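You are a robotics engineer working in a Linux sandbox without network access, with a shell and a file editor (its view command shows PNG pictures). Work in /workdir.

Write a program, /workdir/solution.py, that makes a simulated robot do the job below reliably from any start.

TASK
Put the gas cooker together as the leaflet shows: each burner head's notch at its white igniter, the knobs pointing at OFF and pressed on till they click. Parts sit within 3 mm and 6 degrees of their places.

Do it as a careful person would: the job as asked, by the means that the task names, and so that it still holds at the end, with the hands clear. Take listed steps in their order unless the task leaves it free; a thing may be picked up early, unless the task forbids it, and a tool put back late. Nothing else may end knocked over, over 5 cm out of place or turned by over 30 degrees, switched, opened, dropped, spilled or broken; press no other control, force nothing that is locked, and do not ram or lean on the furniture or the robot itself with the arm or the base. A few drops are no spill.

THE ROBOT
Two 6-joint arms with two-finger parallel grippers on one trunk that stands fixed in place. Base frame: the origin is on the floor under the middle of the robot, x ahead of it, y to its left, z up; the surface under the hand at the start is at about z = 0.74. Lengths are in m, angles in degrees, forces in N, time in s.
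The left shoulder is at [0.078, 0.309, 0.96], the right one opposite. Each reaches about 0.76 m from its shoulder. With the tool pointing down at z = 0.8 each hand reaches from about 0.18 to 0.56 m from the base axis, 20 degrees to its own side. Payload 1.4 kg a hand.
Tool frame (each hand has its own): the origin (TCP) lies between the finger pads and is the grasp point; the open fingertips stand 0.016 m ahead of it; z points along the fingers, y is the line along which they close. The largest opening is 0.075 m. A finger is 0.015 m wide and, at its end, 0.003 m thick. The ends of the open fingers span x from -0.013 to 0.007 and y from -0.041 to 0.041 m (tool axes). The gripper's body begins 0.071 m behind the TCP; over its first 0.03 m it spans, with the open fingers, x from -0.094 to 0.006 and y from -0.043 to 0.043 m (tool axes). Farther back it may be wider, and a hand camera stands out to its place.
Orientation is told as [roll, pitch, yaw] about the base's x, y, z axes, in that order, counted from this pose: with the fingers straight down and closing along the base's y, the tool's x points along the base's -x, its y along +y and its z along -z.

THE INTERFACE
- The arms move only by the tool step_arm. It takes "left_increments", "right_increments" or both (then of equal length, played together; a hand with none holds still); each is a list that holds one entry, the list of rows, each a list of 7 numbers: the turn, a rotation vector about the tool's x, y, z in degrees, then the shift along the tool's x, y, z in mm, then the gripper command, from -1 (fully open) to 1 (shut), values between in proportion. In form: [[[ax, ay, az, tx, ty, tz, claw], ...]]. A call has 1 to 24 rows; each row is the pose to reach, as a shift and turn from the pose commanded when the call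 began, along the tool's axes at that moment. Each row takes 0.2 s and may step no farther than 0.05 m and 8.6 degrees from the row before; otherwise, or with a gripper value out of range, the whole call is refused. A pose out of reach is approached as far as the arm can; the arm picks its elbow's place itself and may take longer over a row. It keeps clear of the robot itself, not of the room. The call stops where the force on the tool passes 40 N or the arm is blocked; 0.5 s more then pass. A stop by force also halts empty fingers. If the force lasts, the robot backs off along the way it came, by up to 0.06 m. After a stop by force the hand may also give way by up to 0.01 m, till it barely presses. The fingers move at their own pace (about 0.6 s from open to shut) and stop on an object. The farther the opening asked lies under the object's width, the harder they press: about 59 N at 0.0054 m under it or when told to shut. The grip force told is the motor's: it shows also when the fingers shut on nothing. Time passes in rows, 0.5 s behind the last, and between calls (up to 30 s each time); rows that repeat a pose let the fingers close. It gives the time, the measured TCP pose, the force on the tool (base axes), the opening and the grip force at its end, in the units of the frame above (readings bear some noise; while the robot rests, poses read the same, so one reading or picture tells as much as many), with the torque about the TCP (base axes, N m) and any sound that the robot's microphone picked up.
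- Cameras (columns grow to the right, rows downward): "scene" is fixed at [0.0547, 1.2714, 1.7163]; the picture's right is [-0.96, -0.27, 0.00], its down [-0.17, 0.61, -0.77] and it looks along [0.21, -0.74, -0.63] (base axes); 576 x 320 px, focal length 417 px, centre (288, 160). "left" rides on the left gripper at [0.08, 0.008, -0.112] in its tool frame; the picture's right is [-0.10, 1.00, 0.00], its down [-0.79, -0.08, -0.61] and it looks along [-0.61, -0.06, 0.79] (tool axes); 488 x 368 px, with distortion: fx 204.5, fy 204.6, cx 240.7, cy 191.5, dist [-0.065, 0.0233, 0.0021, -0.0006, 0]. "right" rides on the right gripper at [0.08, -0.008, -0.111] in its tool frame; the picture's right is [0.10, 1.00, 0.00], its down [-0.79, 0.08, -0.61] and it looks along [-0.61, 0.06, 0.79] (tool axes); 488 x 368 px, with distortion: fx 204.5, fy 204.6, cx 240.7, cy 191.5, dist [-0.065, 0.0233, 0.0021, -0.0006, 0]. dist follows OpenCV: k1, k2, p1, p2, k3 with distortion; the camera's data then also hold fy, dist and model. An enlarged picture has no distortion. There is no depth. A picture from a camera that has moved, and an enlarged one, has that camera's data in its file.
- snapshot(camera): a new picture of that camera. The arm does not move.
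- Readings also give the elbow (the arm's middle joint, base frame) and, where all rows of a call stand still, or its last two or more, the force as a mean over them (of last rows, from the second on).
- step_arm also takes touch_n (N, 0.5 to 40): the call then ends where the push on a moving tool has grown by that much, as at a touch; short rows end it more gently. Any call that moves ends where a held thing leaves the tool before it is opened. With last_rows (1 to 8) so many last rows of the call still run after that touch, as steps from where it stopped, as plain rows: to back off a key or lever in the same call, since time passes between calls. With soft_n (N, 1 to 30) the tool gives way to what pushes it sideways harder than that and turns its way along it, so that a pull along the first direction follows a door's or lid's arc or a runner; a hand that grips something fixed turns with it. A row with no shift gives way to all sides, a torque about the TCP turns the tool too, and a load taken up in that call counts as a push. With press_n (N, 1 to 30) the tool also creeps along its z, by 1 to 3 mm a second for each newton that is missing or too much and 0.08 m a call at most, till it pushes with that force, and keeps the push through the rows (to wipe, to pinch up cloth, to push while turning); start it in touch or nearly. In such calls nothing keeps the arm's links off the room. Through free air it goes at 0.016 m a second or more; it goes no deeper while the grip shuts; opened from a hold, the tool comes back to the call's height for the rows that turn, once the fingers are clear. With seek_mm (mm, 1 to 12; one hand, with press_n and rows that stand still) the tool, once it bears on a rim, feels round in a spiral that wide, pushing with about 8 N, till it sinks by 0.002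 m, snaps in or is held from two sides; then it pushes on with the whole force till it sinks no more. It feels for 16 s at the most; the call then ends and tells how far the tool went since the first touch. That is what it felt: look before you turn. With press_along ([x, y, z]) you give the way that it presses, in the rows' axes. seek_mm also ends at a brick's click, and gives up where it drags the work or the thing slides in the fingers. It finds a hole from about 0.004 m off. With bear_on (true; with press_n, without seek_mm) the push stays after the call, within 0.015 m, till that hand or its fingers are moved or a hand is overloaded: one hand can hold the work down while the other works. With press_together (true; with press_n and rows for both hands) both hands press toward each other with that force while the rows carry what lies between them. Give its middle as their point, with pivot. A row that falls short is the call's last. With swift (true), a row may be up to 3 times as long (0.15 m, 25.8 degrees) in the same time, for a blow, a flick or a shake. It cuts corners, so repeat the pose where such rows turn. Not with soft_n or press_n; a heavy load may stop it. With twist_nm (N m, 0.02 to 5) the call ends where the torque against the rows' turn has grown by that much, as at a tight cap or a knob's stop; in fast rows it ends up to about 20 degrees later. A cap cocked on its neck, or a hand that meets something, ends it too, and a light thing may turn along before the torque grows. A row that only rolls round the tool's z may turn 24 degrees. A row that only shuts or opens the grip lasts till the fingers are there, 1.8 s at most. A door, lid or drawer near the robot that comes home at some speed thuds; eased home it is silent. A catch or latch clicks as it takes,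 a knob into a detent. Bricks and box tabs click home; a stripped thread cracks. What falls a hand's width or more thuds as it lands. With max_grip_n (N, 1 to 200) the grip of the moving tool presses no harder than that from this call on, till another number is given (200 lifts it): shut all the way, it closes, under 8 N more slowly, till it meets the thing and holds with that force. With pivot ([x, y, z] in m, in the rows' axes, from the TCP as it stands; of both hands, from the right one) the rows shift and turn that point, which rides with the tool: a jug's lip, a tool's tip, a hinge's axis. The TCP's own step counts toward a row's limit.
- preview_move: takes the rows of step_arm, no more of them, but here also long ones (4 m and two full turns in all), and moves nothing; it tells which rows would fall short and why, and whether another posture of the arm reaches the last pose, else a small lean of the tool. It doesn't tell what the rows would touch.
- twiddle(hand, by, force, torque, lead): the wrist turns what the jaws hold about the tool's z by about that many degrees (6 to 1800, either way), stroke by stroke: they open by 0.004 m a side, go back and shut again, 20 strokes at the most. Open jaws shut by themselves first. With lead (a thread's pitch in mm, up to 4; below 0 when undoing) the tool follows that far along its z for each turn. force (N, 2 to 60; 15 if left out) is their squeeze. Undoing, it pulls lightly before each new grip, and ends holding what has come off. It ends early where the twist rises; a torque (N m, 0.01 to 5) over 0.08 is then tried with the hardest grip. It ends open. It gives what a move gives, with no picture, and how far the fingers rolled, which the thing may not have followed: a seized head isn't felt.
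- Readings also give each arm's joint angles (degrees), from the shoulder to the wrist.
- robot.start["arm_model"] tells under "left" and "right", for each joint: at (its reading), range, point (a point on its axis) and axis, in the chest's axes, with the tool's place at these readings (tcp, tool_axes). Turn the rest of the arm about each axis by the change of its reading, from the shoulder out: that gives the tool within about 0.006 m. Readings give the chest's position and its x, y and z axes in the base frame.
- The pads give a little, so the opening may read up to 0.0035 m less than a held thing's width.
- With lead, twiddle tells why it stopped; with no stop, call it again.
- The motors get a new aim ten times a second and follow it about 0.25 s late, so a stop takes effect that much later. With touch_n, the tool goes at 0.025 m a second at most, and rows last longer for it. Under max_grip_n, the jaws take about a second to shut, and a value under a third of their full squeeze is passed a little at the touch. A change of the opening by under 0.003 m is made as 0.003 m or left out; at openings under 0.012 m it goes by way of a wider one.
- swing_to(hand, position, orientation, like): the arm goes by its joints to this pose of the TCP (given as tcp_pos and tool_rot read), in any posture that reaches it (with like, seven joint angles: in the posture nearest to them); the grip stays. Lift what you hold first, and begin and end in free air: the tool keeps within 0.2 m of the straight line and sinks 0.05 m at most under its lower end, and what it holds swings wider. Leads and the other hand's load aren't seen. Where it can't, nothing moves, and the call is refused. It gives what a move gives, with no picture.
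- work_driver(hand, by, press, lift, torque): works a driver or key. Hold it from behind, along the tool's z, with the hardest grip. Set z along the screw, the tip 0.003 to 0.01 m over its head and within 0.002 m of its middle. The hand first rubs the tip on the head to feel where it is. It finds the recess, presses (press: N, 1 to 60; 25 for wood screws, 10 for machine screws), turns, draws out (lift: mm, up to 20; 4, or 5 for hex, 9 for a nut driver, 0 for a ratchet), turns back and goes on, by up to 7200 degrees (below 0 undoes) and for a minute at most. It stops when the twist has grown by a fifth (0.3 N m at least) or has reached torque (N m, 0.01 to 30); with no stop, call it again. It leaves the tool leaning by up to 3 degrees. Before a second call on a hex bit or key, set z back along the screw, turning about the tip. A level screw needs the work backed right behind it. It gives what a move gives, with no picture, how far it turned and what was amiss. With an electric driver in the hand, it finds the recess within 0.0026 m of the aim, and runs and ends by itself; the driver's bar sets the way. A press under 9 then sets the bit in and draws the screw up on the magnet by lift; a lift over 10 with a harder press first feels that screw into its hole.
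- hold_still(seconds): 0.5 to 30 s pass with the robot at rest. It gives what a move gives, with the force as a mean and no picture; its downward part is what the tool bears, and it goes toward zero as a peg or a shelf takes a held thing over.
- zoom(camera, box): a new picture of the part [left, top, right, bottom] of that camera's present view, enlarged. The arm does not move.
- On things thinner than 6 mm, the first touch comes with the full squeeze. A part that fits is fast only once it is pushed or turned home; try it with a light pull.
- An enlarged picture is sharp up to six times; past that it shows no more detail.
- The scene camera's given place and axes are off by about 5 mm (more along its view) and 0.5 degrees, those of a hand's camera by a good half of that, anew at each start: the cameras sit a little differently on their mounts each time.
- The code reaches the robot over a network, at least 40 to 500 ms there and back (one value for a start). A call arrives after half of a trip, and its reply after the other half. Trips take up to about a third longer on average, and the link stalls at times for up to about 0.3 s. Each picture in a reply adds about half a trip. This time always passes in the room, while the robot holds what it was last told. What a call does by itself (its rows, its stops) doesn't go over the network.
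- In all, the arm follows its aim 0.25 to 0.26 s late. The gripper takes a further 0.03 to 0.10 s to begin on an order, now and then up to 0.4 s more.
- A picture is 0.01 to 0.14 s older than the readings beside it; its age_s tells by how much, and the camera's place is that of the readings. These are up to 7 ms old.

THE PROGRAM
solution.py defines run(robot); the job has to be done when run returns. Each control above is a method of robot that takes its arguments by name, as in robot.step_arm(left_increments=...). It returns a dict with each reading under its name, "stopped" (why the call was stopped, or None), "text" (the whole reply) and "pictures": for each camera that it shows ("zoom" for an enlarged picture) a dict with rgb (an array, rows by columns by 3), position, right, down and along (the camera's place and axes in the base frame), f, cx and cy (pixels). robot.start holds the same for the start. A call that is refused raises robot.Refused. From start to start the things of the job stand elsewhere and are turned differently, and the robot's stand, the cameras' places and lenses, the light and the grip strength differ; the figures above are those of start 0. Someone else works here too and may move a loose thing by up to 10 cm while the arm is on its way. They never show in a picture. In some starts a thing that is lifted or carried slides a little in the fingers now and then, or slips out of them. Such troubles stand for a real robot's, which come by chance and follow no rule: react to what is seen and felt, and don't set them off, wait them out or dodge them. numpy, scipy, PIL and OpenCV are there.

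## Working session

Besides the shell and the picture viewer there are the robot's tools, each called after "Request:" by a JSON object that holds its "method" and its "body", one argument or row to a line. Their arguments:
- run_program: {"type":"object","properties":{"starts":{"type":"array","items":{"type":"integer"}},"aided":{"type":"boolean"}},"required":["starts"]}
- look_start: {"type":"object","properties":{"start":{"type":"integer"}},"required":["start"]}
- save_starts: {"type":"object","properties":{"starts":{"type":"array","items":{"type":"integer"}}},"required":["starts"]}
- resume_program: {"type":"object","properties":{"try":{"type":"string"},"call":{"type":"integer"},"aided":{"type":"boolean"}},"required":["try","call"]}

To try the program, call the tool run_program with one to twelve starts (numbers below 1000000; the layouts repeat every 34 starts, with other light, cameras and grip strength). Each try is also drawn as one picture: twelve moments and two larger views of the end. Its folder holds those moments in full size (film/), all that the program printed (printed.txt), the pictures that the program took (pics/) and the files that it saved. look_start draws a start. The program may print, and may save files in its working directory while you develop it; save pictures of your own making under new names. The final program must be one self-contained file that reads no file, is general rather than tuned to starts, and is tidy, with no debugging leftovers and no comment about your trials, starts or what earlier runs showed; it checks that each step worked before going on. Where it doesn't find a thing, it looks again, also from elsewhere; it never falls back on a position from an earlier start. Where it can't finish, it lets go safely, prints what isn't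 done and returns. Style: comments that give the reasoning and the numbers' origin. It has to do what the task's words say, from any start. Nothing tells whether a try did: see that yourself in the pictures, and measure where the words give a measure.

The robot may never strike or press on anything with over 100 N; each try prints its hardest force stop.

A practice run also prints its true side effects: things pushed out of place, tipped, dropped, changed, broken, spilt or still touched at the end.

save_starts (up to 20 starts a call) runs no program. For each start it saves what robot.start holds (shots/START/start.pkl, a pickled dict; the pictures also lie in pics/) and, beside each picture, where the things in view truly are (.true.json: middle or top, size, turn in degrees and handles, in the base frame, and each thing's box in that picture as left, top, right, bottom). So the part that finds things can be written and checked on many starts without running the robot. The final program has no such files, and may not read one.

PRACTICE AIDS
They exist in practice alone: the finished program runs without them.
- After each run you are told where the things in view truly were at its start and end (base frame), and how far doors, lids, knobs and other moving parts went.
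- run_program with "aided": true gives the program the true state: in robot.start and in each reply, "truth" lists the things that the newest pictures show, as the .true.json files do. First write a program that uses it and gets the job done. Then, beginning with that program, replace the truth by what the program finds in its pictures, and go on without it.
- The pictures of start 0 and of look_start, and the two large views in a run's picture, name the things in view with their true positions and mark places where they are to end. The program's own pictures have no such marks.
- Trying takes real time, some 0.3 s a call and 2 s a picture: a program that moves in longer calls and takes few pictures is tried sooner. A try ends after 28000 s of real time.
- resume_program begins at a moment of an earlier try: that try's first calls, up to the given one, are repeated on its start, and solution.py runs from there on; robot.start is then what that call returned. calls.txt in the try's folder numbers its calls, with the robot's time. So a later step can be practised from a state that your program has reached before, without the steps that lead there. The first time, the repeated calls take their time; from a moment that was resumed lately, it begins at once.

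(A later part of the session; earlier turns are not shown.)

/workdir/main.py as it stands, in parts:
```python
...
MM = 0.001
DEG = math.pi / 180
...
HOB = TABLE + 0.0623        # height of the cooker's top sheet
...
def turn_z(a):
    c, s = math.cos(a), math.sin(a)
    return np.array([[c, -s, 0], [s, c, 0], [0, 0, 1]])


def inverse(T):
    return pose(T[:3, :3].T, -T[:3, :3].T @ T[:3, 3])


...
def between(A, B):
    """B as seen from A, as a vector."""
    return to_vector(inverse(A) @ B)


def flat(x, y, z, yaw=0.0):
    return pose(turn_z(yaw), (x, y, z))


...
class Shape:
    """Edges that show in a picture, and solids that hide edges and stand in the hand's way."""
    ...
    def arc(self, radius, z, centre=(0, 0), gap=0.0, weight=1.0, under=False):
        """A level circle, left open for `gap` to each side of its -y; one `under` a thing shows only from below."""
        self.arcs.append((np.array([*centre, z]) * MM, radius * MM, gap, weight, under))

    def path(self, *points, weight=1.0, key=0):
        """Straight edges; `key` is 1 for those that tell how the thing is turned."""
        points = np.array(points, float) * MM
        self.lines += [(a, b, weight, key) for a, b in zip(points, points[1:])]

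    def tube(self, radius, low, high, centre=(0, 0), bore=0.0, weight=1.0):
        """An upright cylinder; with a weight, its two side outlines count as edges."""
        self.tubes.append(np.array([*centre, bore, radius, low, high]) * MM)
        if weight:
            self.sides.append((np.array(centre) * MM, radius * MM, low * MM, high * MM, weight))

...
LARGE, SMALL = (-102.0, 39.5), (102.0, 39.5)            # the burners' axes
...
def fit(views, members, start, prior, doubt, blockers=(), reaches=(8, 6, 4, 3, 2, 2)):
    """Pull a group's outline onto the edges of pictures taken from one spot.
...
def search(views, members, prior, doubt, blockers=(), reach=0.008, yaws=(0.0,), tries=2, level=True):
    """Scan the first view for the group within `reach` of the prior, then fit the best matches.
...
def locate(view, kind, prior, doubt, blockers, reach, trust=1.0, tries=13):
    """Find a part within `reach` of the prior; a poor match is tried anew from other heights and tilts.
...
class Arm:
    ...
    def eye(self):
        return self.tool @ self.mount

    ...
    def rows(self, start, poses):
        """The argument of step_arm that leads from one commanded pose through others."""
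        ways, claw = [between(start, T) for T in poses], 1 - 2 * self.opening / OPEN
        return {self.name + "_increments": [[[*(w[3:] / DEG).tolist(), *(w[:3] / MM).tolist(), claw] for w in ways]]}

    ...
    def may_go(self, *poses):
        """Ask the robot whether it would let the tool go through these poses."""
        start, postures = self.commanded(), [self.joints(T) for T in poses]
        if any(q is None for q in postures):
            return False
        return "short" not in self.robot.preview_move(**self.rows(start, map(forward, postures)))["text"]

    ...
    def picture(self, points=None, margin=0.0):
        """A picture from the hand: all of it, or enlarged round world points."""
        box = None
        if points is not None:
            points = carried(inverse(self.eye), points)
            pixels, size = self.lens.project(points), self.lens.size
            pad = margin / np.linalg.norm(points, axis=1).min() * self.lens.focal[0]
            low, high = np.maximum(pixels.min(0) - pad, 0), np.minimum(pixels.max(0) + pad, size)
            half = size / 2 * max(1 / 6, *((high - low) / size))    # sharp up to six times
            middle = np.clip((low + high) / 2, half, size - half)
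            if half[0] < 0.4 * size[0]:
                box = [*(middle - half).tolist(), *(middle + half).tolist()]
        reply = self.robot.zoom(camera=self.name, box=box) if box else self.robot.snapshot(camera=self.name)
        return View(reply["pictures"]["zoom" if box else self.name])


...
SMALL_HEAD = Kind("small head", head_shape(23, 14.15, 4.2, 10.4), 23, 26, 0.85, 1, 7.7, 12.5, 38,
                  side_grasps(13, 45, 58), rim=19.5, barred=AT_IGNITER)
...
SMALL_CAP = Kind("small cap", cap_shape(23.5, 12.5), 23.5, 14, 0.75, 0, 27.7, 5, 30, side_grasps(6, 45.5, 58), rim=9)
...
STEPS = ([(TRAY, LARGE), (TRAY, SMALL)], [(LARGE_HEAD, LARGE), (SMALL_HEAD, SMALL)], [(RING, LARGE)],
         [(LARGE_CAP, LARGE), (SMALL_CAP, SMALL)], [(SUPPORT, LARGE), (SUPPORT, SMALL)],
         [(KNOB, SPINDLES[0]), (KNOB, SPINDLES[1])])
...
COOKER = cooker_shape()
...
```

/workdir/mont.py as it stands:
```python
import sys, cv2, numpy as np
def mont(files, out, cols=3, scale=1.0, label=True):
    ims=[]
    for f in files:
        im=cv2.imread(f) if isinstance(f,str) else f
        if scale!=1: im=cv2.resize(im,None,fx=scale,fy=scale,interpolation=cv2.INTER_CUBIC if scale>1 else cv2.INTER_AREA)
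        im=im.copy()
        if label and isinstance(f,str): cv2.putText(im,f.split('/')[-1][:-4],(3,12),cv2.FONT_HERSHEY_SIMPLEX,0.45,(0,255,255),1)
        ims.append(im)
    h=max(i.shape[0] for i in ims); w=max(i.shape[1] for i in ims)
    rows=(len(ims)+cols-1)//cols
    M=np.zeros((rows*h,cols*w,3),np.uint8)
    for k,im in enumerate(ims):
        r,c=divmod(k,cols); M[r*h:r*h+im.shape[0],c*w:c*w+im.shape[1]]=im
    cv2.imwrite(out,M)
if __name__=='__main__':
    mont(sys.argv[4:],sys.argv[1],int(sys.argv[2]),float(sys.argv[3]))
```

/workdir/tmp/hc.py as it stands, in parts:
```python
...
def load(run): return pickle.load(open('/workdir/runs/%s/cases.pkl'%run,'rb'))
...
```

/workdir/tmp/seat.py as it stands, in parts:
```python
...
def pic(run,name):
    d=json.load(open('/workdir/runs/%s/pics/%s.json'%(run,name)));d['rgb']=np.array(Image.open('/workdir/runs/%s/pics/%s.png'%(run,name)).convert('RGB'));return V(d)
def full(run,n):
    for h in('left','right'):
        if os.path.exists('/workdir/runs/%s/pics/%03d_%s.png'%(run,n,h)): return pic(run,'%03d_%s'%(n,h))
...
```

Request:
{"method": "run_program", "body": {
  "starts": [193,194,195,196,197,198,199,200,201,202,203,204]
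}}

```text
start 193: the program ran to its end; ended at 602 s after 487 calls; force stops 0; side effects: none; picture: runs/044_start193/film.png
truly, at the start (base frame, m): gas cooker middle [0.432, 0.121, 0.786], turned -86.0 degrees; burner tray middle [0.375, 0.484, 0.747], turned -24.0 degrees; large burner head middle [0.238, -0.085, 0.753], turned -26.0 degrees; brass flame ring middle [0.431, -0.218, 0.747], turned -46.0 degrees; large burner cap middle [0.238, 0.265, 0.747], turned -83.0 degrees; pan support middle [0.59, 0.509, 0.77], turned -60.0 degrees; burner tray middle [0.293, -0.257, 0.747], turned -85.0 degrees; small burner head middle [0.207, 0.371, 0.753], turned -36.0 degrees; small burner cap middle [0.239, 0.023, 0.747], turned -177.0 degrees; pan support middle [0.474, -0.371, 0.77], turned -18.0 degrees; control knob middle [0.25, 0.145, 0.75], turned -128.0 degrees; control knob middle [0.186, 0.183, 0.75], turned 121.0 degrees
truly, at the end (base frame, m): gas cooker middle [0.432, 0.121, 0.786], turned -86.0 degrees; burner tray middle [0.459, 0.237, 0.809], turned -46.0 degrees; large burner head middle [0.459, 0.236, 0.823], turned -86.0 degrees; brass flame ring middle [0.46, 0.236, 0.837], turned -11.0 degrees; large burner cap middle [0.46, 0.236, 0.846], turned -166.0 degrees; pan support middle [0.459, 0.238, 0.832], turned -85.0 degrees; burner tray middle [0.474, 0.032, 0.809], turned 39.0 degrees; small burner head middle [0.475, 0.033, 0.823], turned -86.0 degrees; small burner cap middle [0.475, 0.033, 0.837], turned -122.0 degrees; pan support middle [0.473, 0.032, 0.832], turned 5.0 degrees; control knob middle [0.345, 0.079, 0.816], turned -85.0 degrees; control knob middle [0.338, 0.171, 0.816], turned -87.0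 degrees
Trying anew, as a move ended early: stopped in row 5 (left hand): the held thing left the tool; the commanded pose is now the measured one.
The cooker is put together.

start 194: the program ran to its end; ended at 757 s after 521 calls; force stops 0; side effects: none; picture: runs/044_start194/film.png
truly, at the start (base frame, m): gas cooker middle [0.544, 0.281, 0.786], turned -86.0 degrees; burner tray middle [0.416, 0.664, 0.747], turned -9.0 degrees; large burner head middle [0.53, -0.026, 0.753], turned 110.0 degrees; brass flame ring middle [0.315, 0.128, 0.747], turned -92.0 degrees; large burner cap middle [0.331, 0.407, 0.747], turned -91.0 degrees; pan support middle [0.714, 0.682, 0.77], turned -95.0 degrees; burner tray middle [0.4, -0.144, 0.747], turned 85.0 degrees; small burner head middle [0.354, 0.522, 0.753], turned 13.0 degrees; small burner cap middle [0.305, 0.017, 0.747], turned -139.0 degrees; pan support middle [0.601, -0.198, 0.77], turned 80.0 degrees; control knob middle [0.326, 0.249, 0.75], turned 111.0 degrees; control knob middle [0.335, 0.312, 0.75], turned -71.0 degrees
truly, at the end (base frame, m): gas cooker middle [0.544, 0.281, 0.786], turned -86.0 degrees; burner tray middle [0.572, 0.396, 0.809], turned -42.0 degrees; large burner head middle [0.573, 0.396, 0.823], turned -86.0 degrees; brass flame ring middle [0.573, 0.396, 0.837], turned -48.0 degrees; large burner cap middle [0.573, 0.396, 0.846], turned -107.0 degrees; pan support middle [0.572, 0.394, 0.832], turned -86.0 degrees; burner tray middle [0.585, 0.193, 0.809], turned 111.0 degrees; small burner head middle [0.586, 0.192, 0.823], turned -87.0 degrees; small burner cap middle [0.586, 0.193, 0.837], turned -104.0 degrees; pan support middle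 [0.584, 0.193, 0.832], turned 94.0 degrees; control knob middle [0.456, 0.24, 0.816], turned -87.0 degrees; control knob middle [0.45, 0.332, 0.816], turned -87.0 degrees
Trying anew, as something keeps the hand from the tray.
Trying anew, as something keeps the hand from the tray.
The cooker is put together.

start 195: the program ran to its end; ended at 624 s after 505 calls; force stops 0; side effects: none; picture: runs/044_start195/film.png
truly, at the start (base frame, m): gas cooker middle [0.587, 0.233, 0.786], turned 93.0 degrees; burner tray middle [0.512, 0.581, 0.747], turned -121.0 degrees; large burner head middle [0.401, -0.135, 0.753], turned 0.0 degrees; brass flame ring middle [0.445, -0.046, 0.747], turned -88.0 degrees; large burner cap middle [0.356, 0.349, 0.747], turned -80.0 degrees; pan support middle [0.715, 0.569, 0.77], turned 69.0 degrees; burner tray middle [0.477, -0.309, 0.747], turned 177.0 degrees; small burner head middle [0.363, 0.461, 0.753], turned 133.0 degrees; small burner cap middle [0.385, 0.063, 0.747], turned -48.0 degrees; pan support middle [0.651, -0.193, 0.77], turned 179.0 degrees; control knob middle [0.38, 0.153, 0.75], turned -102.0 degrees; control knob middle [0.361, 0.243, 0.75], turned -47.0 degrees
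truly, at the end (base frame, m): gas cooker middle [0.587, 0.233, 0.786], turned 93.0 degrees; burner tray middle [0.546, 0.322, 0.809], turned -143.0 degrees; large burner head middle [0.557, 0.118, 0.823], turned 93.0 degrees; brass flame ring middle [0.556, 0.118, 0.837], turned -72.0 degrees; large burner cap middle [0.556, 0.118, 0.846], turned -115.0 degrees; pan support middle [0.546, 0.323, 0.832], turned 2.0 degrees; burner tray middle [0.556, 0.118, 0.809], turned -140.0 degrees; small burner head middle [0.547, 0.322, 0.823], turned 93.0 degrees; small burner cap middle [0.548, 0.322, 0.837], turned -3.0 degrees; pan support middle [0.554, 0.117, 0.832], turned -177.0 degrees; control knob middle [0.675, 0.272, 0.816], turned 92.0 degrees; control knob middle [0.68, 0.18, 0.816], turned 92.0 degrees
The cooker is put together.

start 196: the program ran to its end; ended at 608 s after 488 calls; force stops 0; side effects: none; picture: runs/044_start196/film.png
truly, at the start (base frame, m): gas cooker middle [0.501, 0.187, 0.786], turned -92.0 degrees; burner tray middle [0.365, 0.72, 0.747], turned -74.0 degrees; large burner head middle [0.365, -0.119, 0.753], turned -153.0 degrees; brass flame ring middle [0.31, 0.057, 0.747], turned -88.0 degrees; large burner cap middle [0.315, 0.387, 0.747], turned -95.0 degrees; pan support middle [0.551, 0.523, 0.77], turned -9.0 degrees; burner tray middle [0.396, -0.311, 0.747], turned -92.0 degrees; small burner head middle [0.277, 0.464, 0.753], turned -87.0 degrees; small burner cap middle [0.286, 0.136, 0.747], turned -99.0 degrees; pan support middle [0.596, -0.195, 0.77], turned 136.0 degrees; control knob middle [0.275, 0.223, 0.75], turned -82.0 degrees; control knob middle [0.299, 0.285, 0.75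], turned 6.0 degrees
truly, at the end (base frame, m): gas cooker middle [0.501, 0.187, 0.786], turned -92.0 degrees; burner tray middle [0.541, 0.299, 0.809], turned -136.0 degrees; large burner head middle [0.542, 0.298, 0.823], turned -92.0 degrees; brass flame ring middle [0.542, 0.299, 0.837], turned -70.0 degrees; large burner cap middle [0.541, 0.299, 0.846], turned -87.0 degrees; pan support middle [0.54, 0.299, 0.832], turned -93.0 degrees; burner tray middle [0.532, 0.094, 0.809], turned -43.0 degrees; small burner head middle [0.533, 0.094, 0.823], turned -92.0 degrees; small burner cap middle [0.532, 0.094, 0.837], turned -62.0 degrees; pan support middle [0.531, 0.093, 0.832], turned 178.0 degrees; control knob middle [0.41, 0.156, 0.816], turned -92.0 degrees; control knob middle [0.413, 0.247, 0.816], turned -92.0 degrees
The cooker is put together.

start 197: the program ran to its end; ended at 573 s after 451 calls; force stops 0; side effects: none; picture: runs/044_start197/film.png
truly, at the start (base frame, m): gas cooker middle [0.508, 0.218, 0.786], turned -78.0 degrees; burner tray middle [0.365, 0.689, 0.747], turned -92.0 degrees; large burner head middle [0.281, -0.007, 0.753], turned 62.0 degrees; brass flame ring middle [0.265, 0.102, 0.747], turned -101.0 degrees; large burner cap middle [0.28, 0.455, 0.747], turned -107.0 degrees; pan support middle [0.604, 0.604, 0.77], turned 170.0 degrees; burner tray middle [0.364, -0.207, 0.747], turned 4.0 degrees; small burner head middle [0.426, 0.512, 0.753], turned 57.0 degrees; small burner cap middle [0.257, 0.203, 0.747], turned -93.0 degrees; pan support middle [0.56, -0.181, 0.77], turned -96.0 degrees; control knob middle [0.227, 0.265, 0.75], turned -104.0 degrees; control knob middle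 [0.297, 0.328, 0.75], turned -92.0 degrees
truly, at the end (base frame, m): gas cooker middle [0.507, 0.218, 0.786], turned -78.0 degrees; burner tray middle [0.518, 0.336, 0.809], turned -139.0 degrees; large burner head middle [0.519, 0.336, 0.823], turned -78.0 degrees; brass flame ring middle [0.519, 0.335, 0.837], turned -48.0 degrees; large burner cap middle [0.519, 0.336, 0.846], turned -165.0 degrees; pan support middle [0.517, 0.336, 0.832], turned 102.0 degrees; burner tray middle [0.561, 0.136, 0.809], turned 105.0 degrees; small burner head middle [0.562, 0.137, 0.823], turned -72.0 degrees; small burner cap middle [0.562, 0.137, 0.837], turned -40.0 degrees; pan support middle [0.56, 0.137, 0.832], turned -78.0 degrees; control knob middle [0.427, 0.164, 0.816], turned -79.0 degrees; control knob middle [0.408, 0.254, 0.816], turned -78.0 degrees
The cooker is put together.

start 198: the program ran to its end; ended at 661 s after 463 calls; force stops 0; side effects: none; picture: runs/044_start198/film.png
truly, at the start (base frame, m): gas cooker middle [0.542, 0.133, 0.786], turned -88.0 degrees; burner tray middle [0.266, 0.574, 0.747], turned 91.0 degrees; large burner head middle [0.335, -0.033, 0.753], turned 122.0 degrees; brass flame ring middle [0.253, 0.061, 0.747], turned -96.0 degrees; large burner cap middle [0.319, 0.324, 0.747], turned 138.0 degrees; pan support middle [0.525, 0.524, 0.77], turned 156.0 degrees; burner tray middle [0.345, -0.2, 0.747], turned -61.0 degrees; small burner head middle [0.306, 0.412, 0.753], turned -116.0 degrees; small burner cap middle [0.346, 0.193, 0.747], turned 103.0 degrees; pan support middle [0.555, -0.267, 0.77], turned -53.0 degrees; control knob middle [0.274, 0.165, 0.75], turned 34.0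 degrees; control knob middle [0.265, 0.233, 0.75], turned 18.0 degrees
truly, at the end (base frame, m): gas cooker middle [0.542, 0.133, 0.786], turned -88.0 degrees; burner tray middle [0.572, 0.248, 0.809], turned 70.0 degrees; large burner head middle [0.573, 0.247, 0.823], turned -87.0 degrees; brass flame ring middle [0.573, 0.247, 0.837], turned -38.0 degrees; large burner cap middle [0.573, 0.248, 0.846], turned 161.0 degrees; pan support middle [0.572, 0.248, 0.832], turned 92.0 degrees; burner tray middle [0.581, 0.043, 0.809], turned 22.0 degrees; small burner head middle [0.582, 0.043, 0.823], turned -88.0 degrees; small burner cap middle [0.581, 0.043, 0.837], turned 95.0 degrees; pan support middle [0.581, 0.042, 0.832], turned 3.0 degrees; control knob middle [0.454, 0.094, 0.816], turned -87.0 degrees
Trying anew, as a move ended early: stopped in row 6 (left hand): the held thing left the tool; the commanded pose is now the measured one.
The cooker is put together.

start 199: the program ran to its end; ended at 737 s after 500 calls; force stops 0; side effects: none; picture: runs/044_start199/film.png
truly, at the start (base frame, m): gas cooker middle [0.517, 0.189, 0.786], turned -90.0 degrees; burner tray middle [0.385, 0.586, 0.747], turned 167.0 degrees; large burner head middle [0.461, -0.102, 0.753], turned 140.0 degrees; brass flame ring middle [0.315, -0.03, 0.747], turned 173.0 degrees; large burner cap middle [0.697, 0.484, 0.747], turned -98.0 degrees; pan support middle [0.566, 0.696, 0.77], turned 1.0 degrees; burner tray middle [0.41, -0.257, 0.747], turned 11.0 degrees; small burner head middle [0.425, 0.448, 0.753], turned -132.0 degrees; small burner cap middle [0.309, 0.076, 0.747], turned -96.0 degrees; pan support middle [0.612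, -0.273, 0.77], turned 36.0 degrees; control knob middle [0.334, 0.195, 0.75], turned -111.0 degrees; control knob middle [0.328, 0.359, 0.75], turned -168.0 degrees
truly, at the end (base frame, m): gas cooker middle [0.517, 0.189, 0.786], turned -90.0 degrees; burner tray middle [0.552, 0.302, 0.809], turned 124.0 degrees; large burner head middle [0.553, 0.302, 0.823], turned -90.0 degrees; brass flame ring middle [0.553, 0.303, 0.837], turned -138.0 degrees; large burner cap middle [0.553, 0.302, 0.846], turned -117.0 degrees; pan support middle [0.551, 0.301, 0.832], turned 0.0 degrees; burner tray middle [0.552, 0.097, 0.809], turned 50.0 degrees; small burner head middle [0.553, 0.098, 0.823], turned -90.0 degrees; small burner cap middle [0.553, 0.098, 0.837], turned -77.0 degrees; pan support middle [0.552, 0.098, 0.832], turned 90.0 degrees
The cooker is put together.

start 200: the program ran to its end; ended at 650 s after 486 calls; force stops 0; side effects: none; picture: runs/044_start200/film.png
truly, at the start (base frame, m): gas cooker middle [0.494, 0.111, 0.786], turned -94.0 degrees; burner tray middle [0.359, 0.649, 0.747], turned -53.0 degrees; large burner head middle [0.266, -0.081, 0.753], turned -128.0 degrees; brass flame ring middle [0.306, 0.057, 0.747], turned -90.0 degrees; large burner cap middle [0.295, 0.312, 0.747], turned -57.0 degrees; pan support middle [0.681, 0.519, 0.77], turned 53.0 degrees; burner tray middle [0.353, -0.223, 0.747], turned 89.0 degrees; small burner head middle [0.437, 0.436, 0.753], turned 166.0 degrees; small burner cap middle [0.24, 0.444, 0.747], turned 130.0 degrees; pan support middle [0.598, -0.27, 0.77], turned 108.0 degrees; control knob middle [0.255, 0.15, 0.75], turned 137.0 degrees; control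 knob middle [0.255, 0.215, 0.75], turned 175.0 degrees
truly, at the end (base frame, m): gas cooker middle [0.494, 0.111, 0.786], turned -94.0 degrees; burner tray middle [0.538, 0.222, 0.809], turned -109.0 degrees; large burner head middle [0.538, 0.221, 0.823], turned -94.0 degrees; large burner cap middle [0.537, 0.221, 0.846], turned -92.0 degrees; pan support middle [0.537, 0.222, 0.832], turned -4.0 degrees; burner tray middle [0.523, 0.018, 0.809], turned 143.0 degrees; small burner head middle [0.523, 0.018, 0.823], turned -94.0 degrees; small burner cap middle [0.524, 0.018, 0.837], turned 13.0 degrees; pan support middle [0.522, 0.017, 0.832], turned 176.0 degrees; control knob middle [0.402, 0.083, 0.816], turned -95.0 degrees
The cooker is put together.

start 201: the program ran to its end; ended at 566 s after 478 calls; force stops 0; side effects: none; picture: runs/044_start201/film.png
truly, at the start (base frame, m): gas cooker middle [0.605, 0.116, 0.786], turned -81.0 degrees; burner tray middle [0.431, 0.571, 0.747], turned -90.0 degrees; large burner head middle [0.387, -0.075, 0.753], turned -10.0 degrees; brass flame ring middle [0.392, 0.022, 0.747], turned -114.0 degrees; large burner cap middle [0.394, 0.321, 0.747], turned -176.0 degrees; pan support middle [0.646, 0.464, 0.77], turned 82.0 degrees; burner tray middle [0.459, -0.235, 0.747], turned 1.0 degrees; small burner head middle [0.378, 0.428, 0.753], turned -130.0 degrees; small burner cap middle [0.33, 0.154, 0.747], turned 92.0 degrees; pan support middle [0.712, -0.266, 0.77], turned -114.0 degrees; control knob middle [0.396, 0.163, 0.75], turned -62.0 degrees; control knob middle [0.382, 0.243, 0.75], turned -67.0 degrees
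truly, at the end (base frame, m): gas cooker middle [0.605, 0.116, 0.786], turned -81.0 degrees; burner tray middle [0.623, 0.234, 0.809], turned -129.0 degrees; large burner head middle [0.623, 0.233, 0.823], turned -81.0 degrees; brass flame ring middle [0.622, 0.233, 0.837], turned -87.0 degrees; large burner cap middle [0.622, 0.233, 0.846], turned 174.0 degrees; pan support middle [0.622, 0.233, 0.832], turned 9.0 degrees; burner tray middle [0.654, 0.031, 0.809], turned 15.0 degrees; small burner head middle [0.655, 0.031, 0.823], turned -80.0 degrees; small burner cap middle [0.655, 0.031, 0.837], turned 96.0 degrees; pan support middle [0.653, 0.03, 0.832], turned -81.0 degrees; control knob middle [0.522, 0.068, 0.816], turned -81.0 degrees; control knob middle [0.507, 0.159, 0.816], turned -83.0 degrees
Trying anew, as the small cap is not seen in the fingers.
The cooker is put together.

start 202: the program ran to its end; ended at 858 s after 669 calls; force stops 0; side effects: none; picture: runs/044_start202/film.png
truly, at the start (base frame, m): gas cooker middle [0.553, 0.166, 0.786], turned -91.0 degrees; burner tray middle [0.392, 0.545, 0.747], turned -165.0 degrees; large burner head middle [0.393, -0.12, 0.753], turned 71.0 degrees; brass flame ring middle [0.322, -0.015, 0.747], turned -108.0 degrees; large burner cap middle [0.309, 0.329, 0.747], turned 12.0 degrees; pan support middle [0.588, 0.618, 0.77], turned -109.0 degrees; burner tray middle [0.404, -0.291, 0.747], turned 39.0 degrees; small burner head middle [0.377, 0.42, 0.753], turned 101.0 degrees; small burner cap middle [0.374, 0.158, 0.747], turned -101.0 degrees; pan support middle [0.677, -0.22, 0.77], turned 161.0 degrees; control knob middle [0.31, 0.137, 0.75], turned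 -81.0 degrees; control knob middle [0.329, 0.237, 0.75], turned -42.0 degrees
truly, at the end (base frame, m): gas cooker middle [0.553, 0.166, 0.786], turned -91.0 degrees; burner tray middle [0.59, 0.278, 0.809], turned 155.0 degrees; large burner head middle [0.591, 0.279, 0.823], turned -91.0 degrees; brass flame ring middle [0.592, 0.279, 0.837], turned -66.0 degrees; large burner cap middle [0.592, 0.279, 0.846], turned -39.0 degrees; pan support middle [0.59, 0.279, 0.832], turned 179.0 degrees; burner tray middle [0.588, 0.074, 0.809], turned 99.0 degrees; small burner head middle [0.588, 0.074, 0.823], turned -90.0 degrees; small burner cap middle [0.589, 0.074, 0.837], turned -102.0 degrees; pan support middle [0.587, 0.073, 0.832], turned 179.0 degrees; control knob middle [0.463, 0.132, 0.816], turned -91.0 degrees; control knob middle [0.464, 0.224, 0.816], turned -92.0 degrees
Trying anew, as the cooker is not seen clearly.
Trying anew, as a move ended early: stopped in row 5 (right hand): the held thing left the tool; the commanded pose is now the measured one.
Trying anew, as the fingers missed the flame ring.
Trying anew, as the arm fell short.
The cooker is put together.

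start 203: the program ran to its end; ended at 609 s after 491 calls; force stops 0; side effects: none; picture: runs/044_start203/film.png
truly, at the start (base frame, m): gas cooker middle [0.51, 0.182, 0.786], turned -82.0 degrees; burner tray middle [0.306, 0.6, 0.747], turned -179.0 degrees; large burner head middle [0.326, -0.095, 0.753], turned 7.0 degrees; brass flame ring middle [0.272, 0.037, 0.747], turned -81.0 degrees; large burner cap middle [0.248, 0.476, 0.747], turned 164.0 degrees; pan support middle [0.567, 0.542, 0.77], turned -78.0 degrees; burner tray middle [0.338, -0.275, 0.747], turned -100.0 degrees; small burner head middle [0.437, 0.474, 0.753], turned 104.0 degrees; small burner cap middle [0.278, 0.12, 0.747], turned -98.0 degrees; pan support middle [0.52, -0.217, 0.77], turned 179.0 degrees; control knob middle [0.293, 0.244, 0.75], turned -131.0 degrees; control knob middle [0.271, 0.373, 0.75], turned -102.0 degrees
truly, at the end (base frame, m): gas cooker middle [0.51, 0.182, 0.786], turned -82.0 degrees; burner tray middle [0.529, 0.299, 0.809], turned 127.0 degrees; large burner head middle [0.53, 0.299, 0.823], turned -82.0 degrees; large burner cap middle [0.529, 0.3, 0.846], turned 102.0 degrees; pan support middle [0.528, 0.299, 0.832], turned -172.0 degrees; burner tray middle [0.557, 0.096, 0.809], turned 9.0 degrees; small burner head middle [0.558, 0.097, 0.823], turned -82.0 degrees; small burner cap middle [0.558, 0.097, 0.837], turned -59.0 degrees; pan support middle [0.557, 0.096, 0.832], turned -172.0 degrees; control knob middle [0.425, 0.135, 0.816], turned -82.0 degrees; control knob middle [0.413, 0.226, 0.816], turned -82.0 degrees
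The cooker is put together.

start 204: the program ran to its end; ended at 603 s after 440 calls; force stops 0; side effects: none; picture: runs/044_start204/film.png
truly, at the start (base frame, m): gas cooker middle [0.513, 0.129, 0.786], turned -101.0 degrees; burner tray middle [0.295, 0.553, 0.747], turned -137.0 degrees; large burner head middle [0.272, -0.114, 0.753], turned -117.0 degrees; brass flame ring middle [0.277, -0.035, 0.747], turned -90.0 degrees; large burner cap middle [0.27, 0.253, 0.747], turned -93.0 degrees; pan support middle [0.496, 0.476, 0.77], turned 101.0 degrees; burner tray middle [0.375, -0.297, 0.747], turned -141.0 degrees; small burner head middle [0.281, 0.382, 0.753], turned -9.0 degrees; small burner cap middle [0.297, 0.036, 0.747], turned -89.0 degrees; pan support middle [0.615, -0.28, 0.77], turned -69.0 degrees; control knob middle [0.249, 0.105, 0.75], turned -120.0 degrees; control knob middle [0.284, 0.175, 0.75], turned -53.0 degrees
truly, at the end (base frame, m): gas cooker middle [0.513, 0.129, 0.786], turned -101.0 degrees; burner tray middle [0.569, 0.233, 0.809], turned 142.0 degrees; large burner head middle [0.57, 0.233, 0.823], turned -101.0 degrees; brass flame ring middle [0.57, 0.233, 0.837], turned -31.0 degrees; large burner cap middle [0.569, 0.233, 0.846], turned -23.0 degrees; pan support middle [0.57, 0.233, 0.832], turned 79.0 degrees; burner tray middle [0.53, 0.032, 0.809], turned -27.0 degrees; small burner head middle [0.531, 0.033, 0.823], turned -103.0 degrees; small burner cap middle [0.531, 0.032, 0.837], turned -73.0 degrees; pan support middle [0.529, 0.031, 0.832], turned -11.0 degrees; control knob middle [0.417, 0.112, 0.816], turned -103.0 degrees
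The cooker is put together.
```

```bash
cd /workdir && export PYTHONPATH=$PYTHONPATH:tmp && awk '{print $1,$2,$4}' runs/044_start197/calls.txt | sed 's/ step_arm/ S/; s/ zoom/ z/; s/ snapshot/ p/; s/ preview_move/ V/' | awk '{printf "%s%s ", ($3=="S"? $1":"$2 : ""), ($3=="S"?"":$3)}' | cut -c300-2200; echo; python - <<'E'
import json,glob,os,numpy as np
o=[]
for f in sorted(glob.glob('runs/044_start197/pics/*_zoom.json')):
    d=json.load(open(f));p=np.array(d['position']);a=np.array(d['along'])
    x=(244-d['cx'])/d['f'];y=(186-d['cy'])/d['f'];r=a+x*np.array(d['right'])+y*np.array(d['down'])
    h=p+r*(.835-p[2])/r[2]
    if np.hypot(h[0]-.562,h[1]-.137)<.04: o.append(os.path.basename(f)[:3])
print(o)
E
```

```text
 65:96.8 66:98.2 67:99.4 z 69:104.4 z p 72:107.2 z p 75:109.8 z p 78:114.9 z p 81:117.7 82:118.9 83:120.0 84:121.5 z p 87:126.5 88:128.7 z 90:130.7 91:132.4 z 93:134.1 94:135.4 95:136.6 z 97:143.1 z p 100:145.6 z p 103:148.3 z p 106:153.0 z p 109:155.8 110:156.9 111:157.9 112:159.4 z p 115:166.3 116:171.9 117:174.3 z 119:176.1 V 121:177.9 z 123:179.9 124:181.8 125:182.9 z 127:189.4 128:193.1 z p 131:195.7 z p 134:198.4 z p 137:203.4 z p 140:205.8 141:207.0 142:207.9 143:209.3 z p 146:213.5 z 148:215.4 149:216.9 z 151:218.9 152:220.3 153:221.4 z 155:227.8 156:229.0 z p 159:231.4 z p 162:233.4 z p 165:235.7 z p 168:237.8 z p 171:240.0 z p 174:244.8 z p 177:247.3 178:248.5 179:249.5 180:250.8 z p 183:255.3 z 185:256.9 V 187:258.7 z 189:260.3 190:262.2 191:263.3 z 193:268.4 z p 196:270.6 z p 199:273.3 z p 202:275.8 203:277.0 204:278.0 205:279.1 z p 208:284.0 z 210:285.8 V 212:287.6 z 214:289.2 215:291.1 216:292.2 z 218:296.8 z p 221:299.0 z p 224:301.2 z p 227:303.2 z p 230:305.3 z p 233:307.6 z p 236:309.8 237:310.9 238:311.9 239:313.7 z p 242:318.9 z 244:320.8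 V 246:322.6 z 248:324.2 249:326.1 250:327.2 z 252:331.4 z p 255:333.8 z p 258:335.9 z p 261:338.8 z p 264:340.9 z p 267:343.2 z p 270:348.7 z p 273:351.2 274:352.3 275:353.3 276:354.6 z p 279:360.7 z 281:362.8 282:364.3 z 284:366.4 285:367.4 286:368.3 287:369.8 288:370.9 z 290:376.0 z p 293:379.2 z p 296:382.1 z p 299:387.2 z p 302:390.9 303:392.2 304:393.1 305:394.7 z p 308:401.7 z 310:404.0 311:405.6 z 313:407.8 314:409.1 315:410.3 z 317:415.1 z p 320:418.2 z p 323:420.4 z p 326:422.7 z p 329:424.9 z p 332:427.4 z p 335:433.6 z p 338:437.8 339:439.0 340:440.0 341:441.6 z p 344:450.0 z 346:451.8 347:453.4 z 349:455.4 350:457.3 351:458.4 z 353:461.6 z p z 357:464.3 z p z 361:466.8 z p z 365:469.6 z p z 369:475.6 z p z 373:480.9 z p z 377:486.3 z p z 381:491.8 z p z 385:497.1 386:498.4 387:499.6 388:500.5 389:501.9 

['119', '122', '185', '188', '191', '194', '197', '201', '204', '210', '290', '294', '297', '300', '303', '306', '313', '359', '362', '365', '369', '372', '481', '484', '493']
```

```bash
cd /workdir && P=runs/044_start197/pics; python mont.py tmp/m.png 4 0.7 $(for n in 197 201 204 210 290 294 297 300 303 306 313 484; do echo $P/${n}_zoom.png; done)
```

```text
(no output)
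```

View /workdir/tmp/m.png

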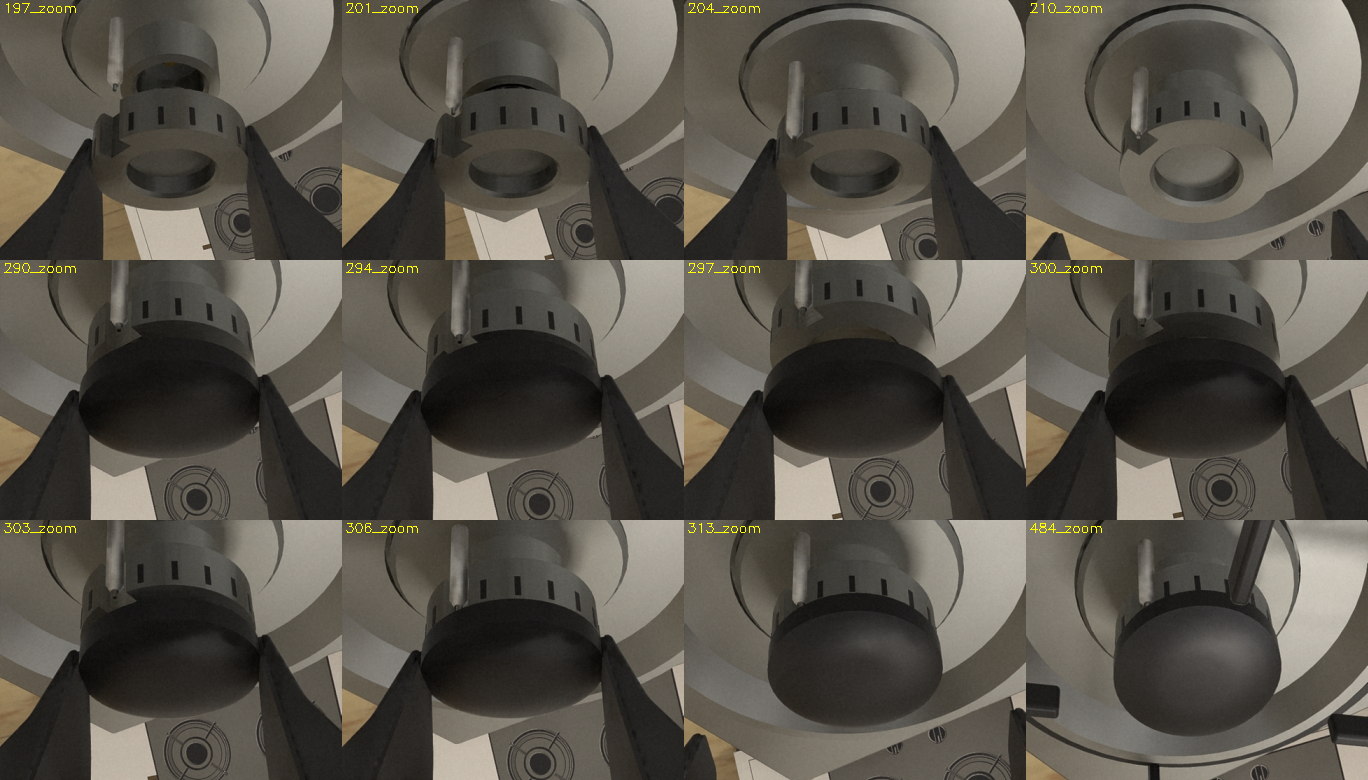

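```bash
cd /workdir && export PYTHONPATH=$PYTHONPATH:tmp && cat > tmp/roll.py <<'E'
from seat import *
def slots(radius,pitch):
    s=Shape()
    s.tube(radius,13,26); s.arc(radius,13,gap=.19,weight=.5)
    for a in np.arange(20,341,pitch)*DEG:
        for x in(-.8,.8): s.path(*[turn_z(a)@(x,-radius,z) for z in(18.9,24.4)],key=1)
    return s
run='044_start197';c=(.5075,.218,-78);S=slots(23,20)
members=[(COOKER,np.eye(4))]+[(k.shape,flat(x*MM,y*MM,k.seated)) for k,(x,y) in STEPS[0]]
for n in (204,210,287,290,294,297,300,303,306,313):
    z=pic(run,'%03d_zoom'%n);v=full(run,n+1);prior=inverse(v.told)@flat(c[0],c[1],HOB,c[2]*DEG);doubt=[.01]*3+[4*DEG]*3
    seat=flat(SMALL[0]*MM,SMALL[1]*MM,SMALL_HEAD.seated)
    s=search([v],members+[(SMALL_HEAD.shape,seat)],prior,doubt,(),.03,np.arange(-4,5,2)*DEG,5)
    s=fit([v,z],members,s.place,s.place,doubt,[(SMALL_HEAD.shape,s.place@seat,MM)])
    T=s.place@seat
    r=[fit([z],[(S,np.eye(4))],P,P,[1*MM,1*MM,.5*MM,.1*DEG,.1*DEG,3*DEG],(),(6,4,3,2,2)) for P in (T@flat(0,0,0,y*DEG) for y in range(-8,9,2))]
    h=max(r,key=lambda s:s.keyed);d=between(T,h.place);o='%d cq%.2f head k%.2f %s turn %.1f'%(n,s.quality,h.keyed,(d[:3]/MM).round(1),d[5]/DEG)
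    if n>250:
        home=s.place@flat(SMALL[0]*MM,SMALL[1]*MM,SMALL_CAP.seated)
        k=max((locate(z,SMALL_CAP,home@flat(0,0,h*MM),[3*MM]*3+[3*DEG]*3,(),.006,tries=1) for h in(0,5,10,16,30)),key=lambda s:s.quality);d=between(home,k.place)
        o+='  cap q%.2f %s %s'%(k.quality,(d[:3]/MM).round(1),(d[3:5]/DEG).round(1))
    else:
        k=locate(z,SMALL_HEAD,T,[3*MM]*3+[3*DEG]*3,(),.006,tries=1);d=between(T,k.place);o+='  notch q%.2f k%.2f %s %s'%(k.quality,k.keyed,(d[:3]/MM).round(1),(d[3:]/DEG).round(1))
    print(o)
E
python tmp/roll.py
```

```text
204 cq0.51 head k0.58 [-0.5 -0.   0.1] turn -1.9  notch q0.68 k0.65 [-0.1  1.1  0.3] [ 0.  -0.1 -0.2]
210 cq0.56 head k0.73 [-0.2  1.1  0.2] turn -0.0  notch q0.75 k0.88 [-0.1  1.1  0.2] [ 0.   0.  -0.1]
287 cq0.52 head k0.59 [-0.2  1.2  0. ] turn -0.6  cap q0.64 [-0.8  1.2 31.4] [0.  0.4]
290 cq0.45 head k0.71 [-0.1  1.1  0.4] turn -0.8  cap q0.60 [-1.3 -1.3  8.2] [-1.1  0.6]
294 cq0.45 head k0.73 [-0.4  0.3  0.4] turn -0.6  cap q0.53 [-1.1 -0.8  4.2] [-0.8  0.6]
297 cq0.46 head k0.73 [-0.4  0.3  0.2] turn -0.7  cap q0.66 [-1.2 -1.2 13.6] [-1.2  0.4]
300 cq0.45 head k0.72 [-0.4  0.3  0.2] turn -0.5  cap q0.62 [-0.8  0.4  8.8] [ 0.4 -0. ]
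303 cq0.45 head k0.68 [-0.4  0.4  0.3] turn -0.4  cap q0.52 [-0.   1.4  4. ] [ 0.4 -0.3]
306 cq0.47 head k0.67 [-0.6  0.4  0.3] turn 0.7  cap q0.65 [-0.4  0.3  0.1] [-0.2  0.2]
313 cq0.57 head k0.35 [-0.4 -0.4 -0. ] turn 1.9  cap q0.85 [-0.9  0.9  0.1] [-0.2  0.1]
```

```bash
cd /workdir && export PYTHONPATH=$PYTHONPATH:tmp && sed -i 's/for n in (204,210,287,290,294,297,300,303,306,313)/for n in (306,313,355,359,362,365,369,372,379,481,484,493)/; s/3\*DEG\],(),(6,4,3,2,2))/3*DEG],[(SMALL_CAP.shape,s.place@flat(SMALL[0]*MM,SMALL[1]*MM,SMALL_CAP.seated),0)],(6,4,3,2,2))/; s/^    z=pic(run/    if not os.path.exists("runs\/%s\/pics\/%03d_zoom.png"%(run,n)) or full(run,n+1) is None: continue\n    z=pic(run/' tmp/roll.py && python tmp/roll.py; P=runs/044_start197/pics; ls $P/*.png | xargs -n1 basename | awk -F_ '$1>=305 && $1<=385' | sed 's/.png//' | paste -sd' '
```

```text
306 cq0.47 head k0.68 [-0.6  0.6  0.2] turn 0.8  cap q0.65 [-0.4  0.3  0.1] [-0.2  0.2]
313 cq0.57 head k0.39 [-0.4 -0.4 -0. ] turn 1.9  cap q0.85 [-0.9  0.9  0.1] [-0.2  0.1]
359 cq0.41 head k0.71 [-0.3  0.3 -0. ] turn 5.2  cap q0.73 [0.3 1.  0.3] [ 0.5 -0.1]
362 cq0.42 head k0.74 [-0.2  0.4  0.1] turn 5.0  cap q0.74 [0.3 0.9 0.1] [ 0.7 -0.4]
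369 cq0.41 head k0.75 [-0.3  0.5  0.1] turn 5.2  cap q0.74 [0.3 1.  0.2] [ 0.7 -0.3]
372 cq0.54 head k0.76 [-0.4  0.5  0.1] turn 5.2  cap q0.62 [-0.4  0.4  0.3] [ 0.5 -0.3]
481 cq0.70 head k0.50 [-0.2  0.7  0.1] turn 5.0  cap q0.83 [-0.2  1.1 -0.4] [-0.   0.1]
484 cq0.65 head k0.54 [-0.1  1.   0.2] turn 5.0  cap q0.86 [-0.3  0.8 -0. ] [0. 0.]
493 cq0.70 head k0.55 [-0.1  1.   0.1] turn 5.1  cap q0.86 [-0.5  0.5  0.2] [-0.2  0.2]
306_zoom 307_left 313_zoom 314_left 316_zoom 319_zoom 325_zoom 328_zoom 329_left 331_zoom 332_left 334_zoom 335_left 337_zoom 338_left 343_zoom 344_left 347_zoom 350_zoom 354_zoom 356_zoom 357_left 359_zoom 360_left 362_zoom 363_left 365_zoom 367_left 369_zoom 370_left 372_zoom 373_left 375_zoom 376_left 381_zoom 382_left 385_zoom
```

```bash
cd /workdir && export PYTHONPATH=$PYTHONPATH:tmp && python - <<'E'
s=open('tmp/roll.py').read()
s=s.replace("(306,313,355,359,362,365,369,372,379,481,484,493)","(210,303,306,313,359)").replace("(T@flat(0,0,0,y*DEG) for y in range(-8,9,2))","(T@flat(dx*MM,dy*MM,0,y*DEG) for y in range(-8,9,2) for dx in(-1,0) for dy in (0,1))")
s=s.replace("    print(o)","    print(o);ims.append(ov(z,[(S,np.eye(4))],h.place,(),str(n),2)[:450,100:800])").replace("for n in (","ims=[]\nfor n in (")+"cv2.imwrite('tmp/m.png',np.vstack([np.hstack(ims[1:3]),np.hstack(ims[3:5])]))\n"
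open('tmp/roll2.py','w').write(s)
E
python tmp/roll2.py
```

```text
210 cq0.56 head k0.81 [-0.3  1.   0.3] turn 0.2  notch q0.75 k0.88 [-0.1  1.1  0.2] [ 0.   0.  -0.1]
303 cq0.45 head k0.72 [-0.5  0.4  0.3] turn -0.4  cap q0.52 [-0.   1.4  4. ] [ 0.4 -0.3]
306 cq0.47 head k0.68 [-0.6  0.5  0.3] turn 0.9  cap q0.65 [-0.4  0.3  0.1] [-0.2  0.2]
313 cq0.57 head k0.73 [-0.7  1.2  0.3] turn 5.0  cap q0.85 [-0.9  0.9  0.1] [-0.2  0.1]
359 cq0.41 head k0.71 [-0.3  0.3 -0. ] turn 5.2  cap q0.73 [0.3 1.  0.3] [ 0.5 -0.1]
```

View /workdir/tmp/m.png

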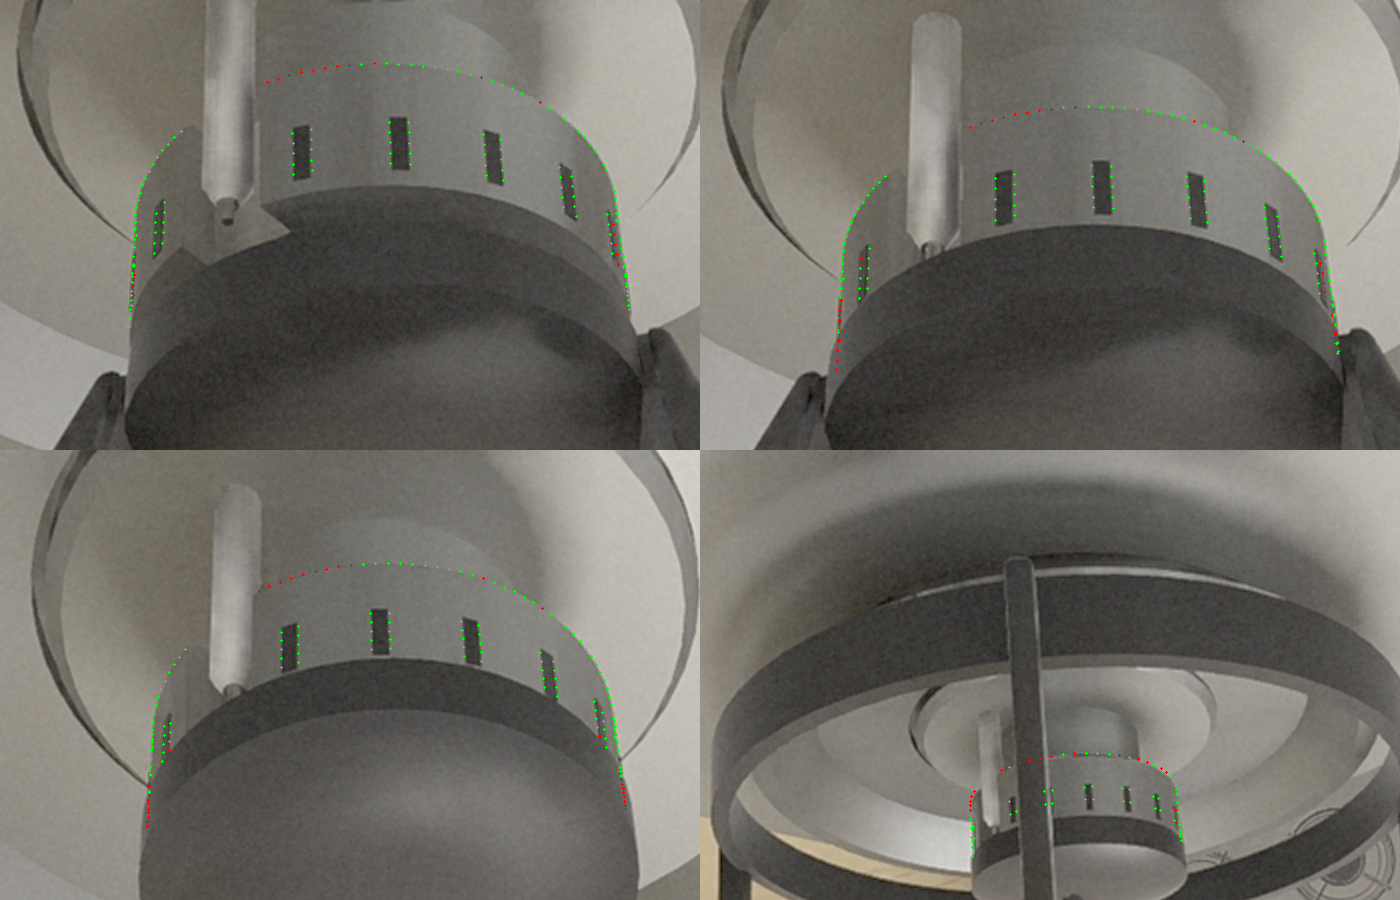

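```bash
cd /workdir && sed -n 266,278p runs/044_start197/calls.txt | paste -sd';' && cat > tmp/rel.py <<'E'
import sys; sys.path.insert(0,'/workdir')
import main
from main import *
MODE=open('/workdir/tmp/mode').read().strip()
def run(robot):
    def truth(tag):
        r=robot.snapshot(camera='left')
        print(tag,[(t['name'][6:],t['centre'],t['yaw']) for t in r['truth'] if t['name'].startswith('small')],r['left_tcp_pos'],r['left_tool_rot'],r['left_force'],r['left_torque'],r['left_joint angles'])
        return r
    r=truth('held')
    if MODE=='slack':
        robot.swing_to(hand='left',position=r['left_tcp_pos'],orientation=r['left_tool_rot'],like=r['left_joint angles']);truth('slack')
    robot.step_arm(left_increments=[[[0,0,0,0,0,0,1-2*58/75]]*2]);truth('open')
E
echo plain > tmp/mode; cp tmp/rel.py solution.py
```

```text
266 341.6 s snapshot;267 343.2 s step_arm;268 343.5 s zoom;269 344.5 s snapshot;270 348.7 s step_arm;271 348.9 s zoom;272 349.4 s snapshot;273 351.2 s step_arm;274 352.3 s step_arm;275 353.3 s step_arm;276 354.6 s step_arm;277 354.9 s zoom;278 355.2 s snapshot
```

Request:
{"method": "resume_program", "body": {
  "try": "044_start197",
  "call": 272,
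  "aided": true
}}

```text
start 197: the program crashed; ended at 350 s after 1 calls; force stops 0; side effects: cooker small cap is still touched; picture: runs/045_start197/film.png
truly, at the start (base frame, m): gas cooker middle [0.508, 0.218, 0.786], turned -78.0 degrees; burner tray middle [0.365, 0.689, 0.747], turned -92.0 degrees; large burner head middle [0.281, -0.007, 0.753], turned 62.0 degrees; brass flame ring middle [0.265, 0.102, 0.747], turned -101.0 degrees; large burner cap middle [0.28, 0.455, 0.747], turned -107.0 degrees; pan support middle [0.604, 0.604, 0.77], turned 170.0 degrees; burner tray middle [0.364, -0.207, 0.747], turned 4.0 degrees; small burner head middle [0.426, 0.512, 0.753], turned 57.0 degrees; small burner cap middle [0.257, 0.203, 0.747], turned -93.0 degrees; pan support middle [0.56, -0.181, 0.77], turned -96.0 degrees; control knob middle [0.227, 0.265, 0.75], turned -104.0 degrees; control knob middle [0.297, 0.328, 0.75], turned -92.0 degrees
truly, at the end (base frame, m): gas cooker middle [0.507, 0.218, 0.786], turned -78.0 degrees; burner tray middle [0.518, 0.336, 0.809], turned -139.0 degrees; large burner head middle [0.519, 0.336, 0.823], turned -78.0 degrees; brass flame ring middle [0.519, 0.335, 0.837], turned -48.0 degrees; large burner cap middle [0.519, 0.336, 0.846], turned -165.0 degrees; pan support middle [0.604, 0.604, 0.77], turned 170.0 degrees; burner tray middle [0.561, 0.136, 0.809], turned 105.0 degrees; small burner head middle [0.561, 0.136, 0.823], turned -77.0 degrees; small burner cap middle [0.561, 0.136, 0.837], turned -40.0 degrees; pan support middle [0.56, -0.181, 0.77], turned -96.0 degrees; control knob middle [0.227, 0.265, 0.75], turned -104.0 degrees; control knob middle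 [0.297, 0.328, 0.75], turned -92.0 degrees; cooker leaflet middle [0.797, 0.207, 0.873], turned -91.0 degrees
Traceback (most recent call last):
  File "solution.py", line 10, in run
    r=truth('held')
  File "solution.py", line 8, in truth
    print(tag,[(t['name'][6:],t['centre'],t['yaw']) for t in r['truth'] if t['name'].startswith('small')],r['left_tcp_pos'],r['left_tool_rot'],r['left_force'],r['left_torque'],r['left_joint angles'])
                                                                                                          ~^^^^^^^^^^^^^^^^
KeyError: 'left_tcp_pos'
```

```bash
cd /workdir && echo slack > tmp/mode
```

```text
(no output)
```

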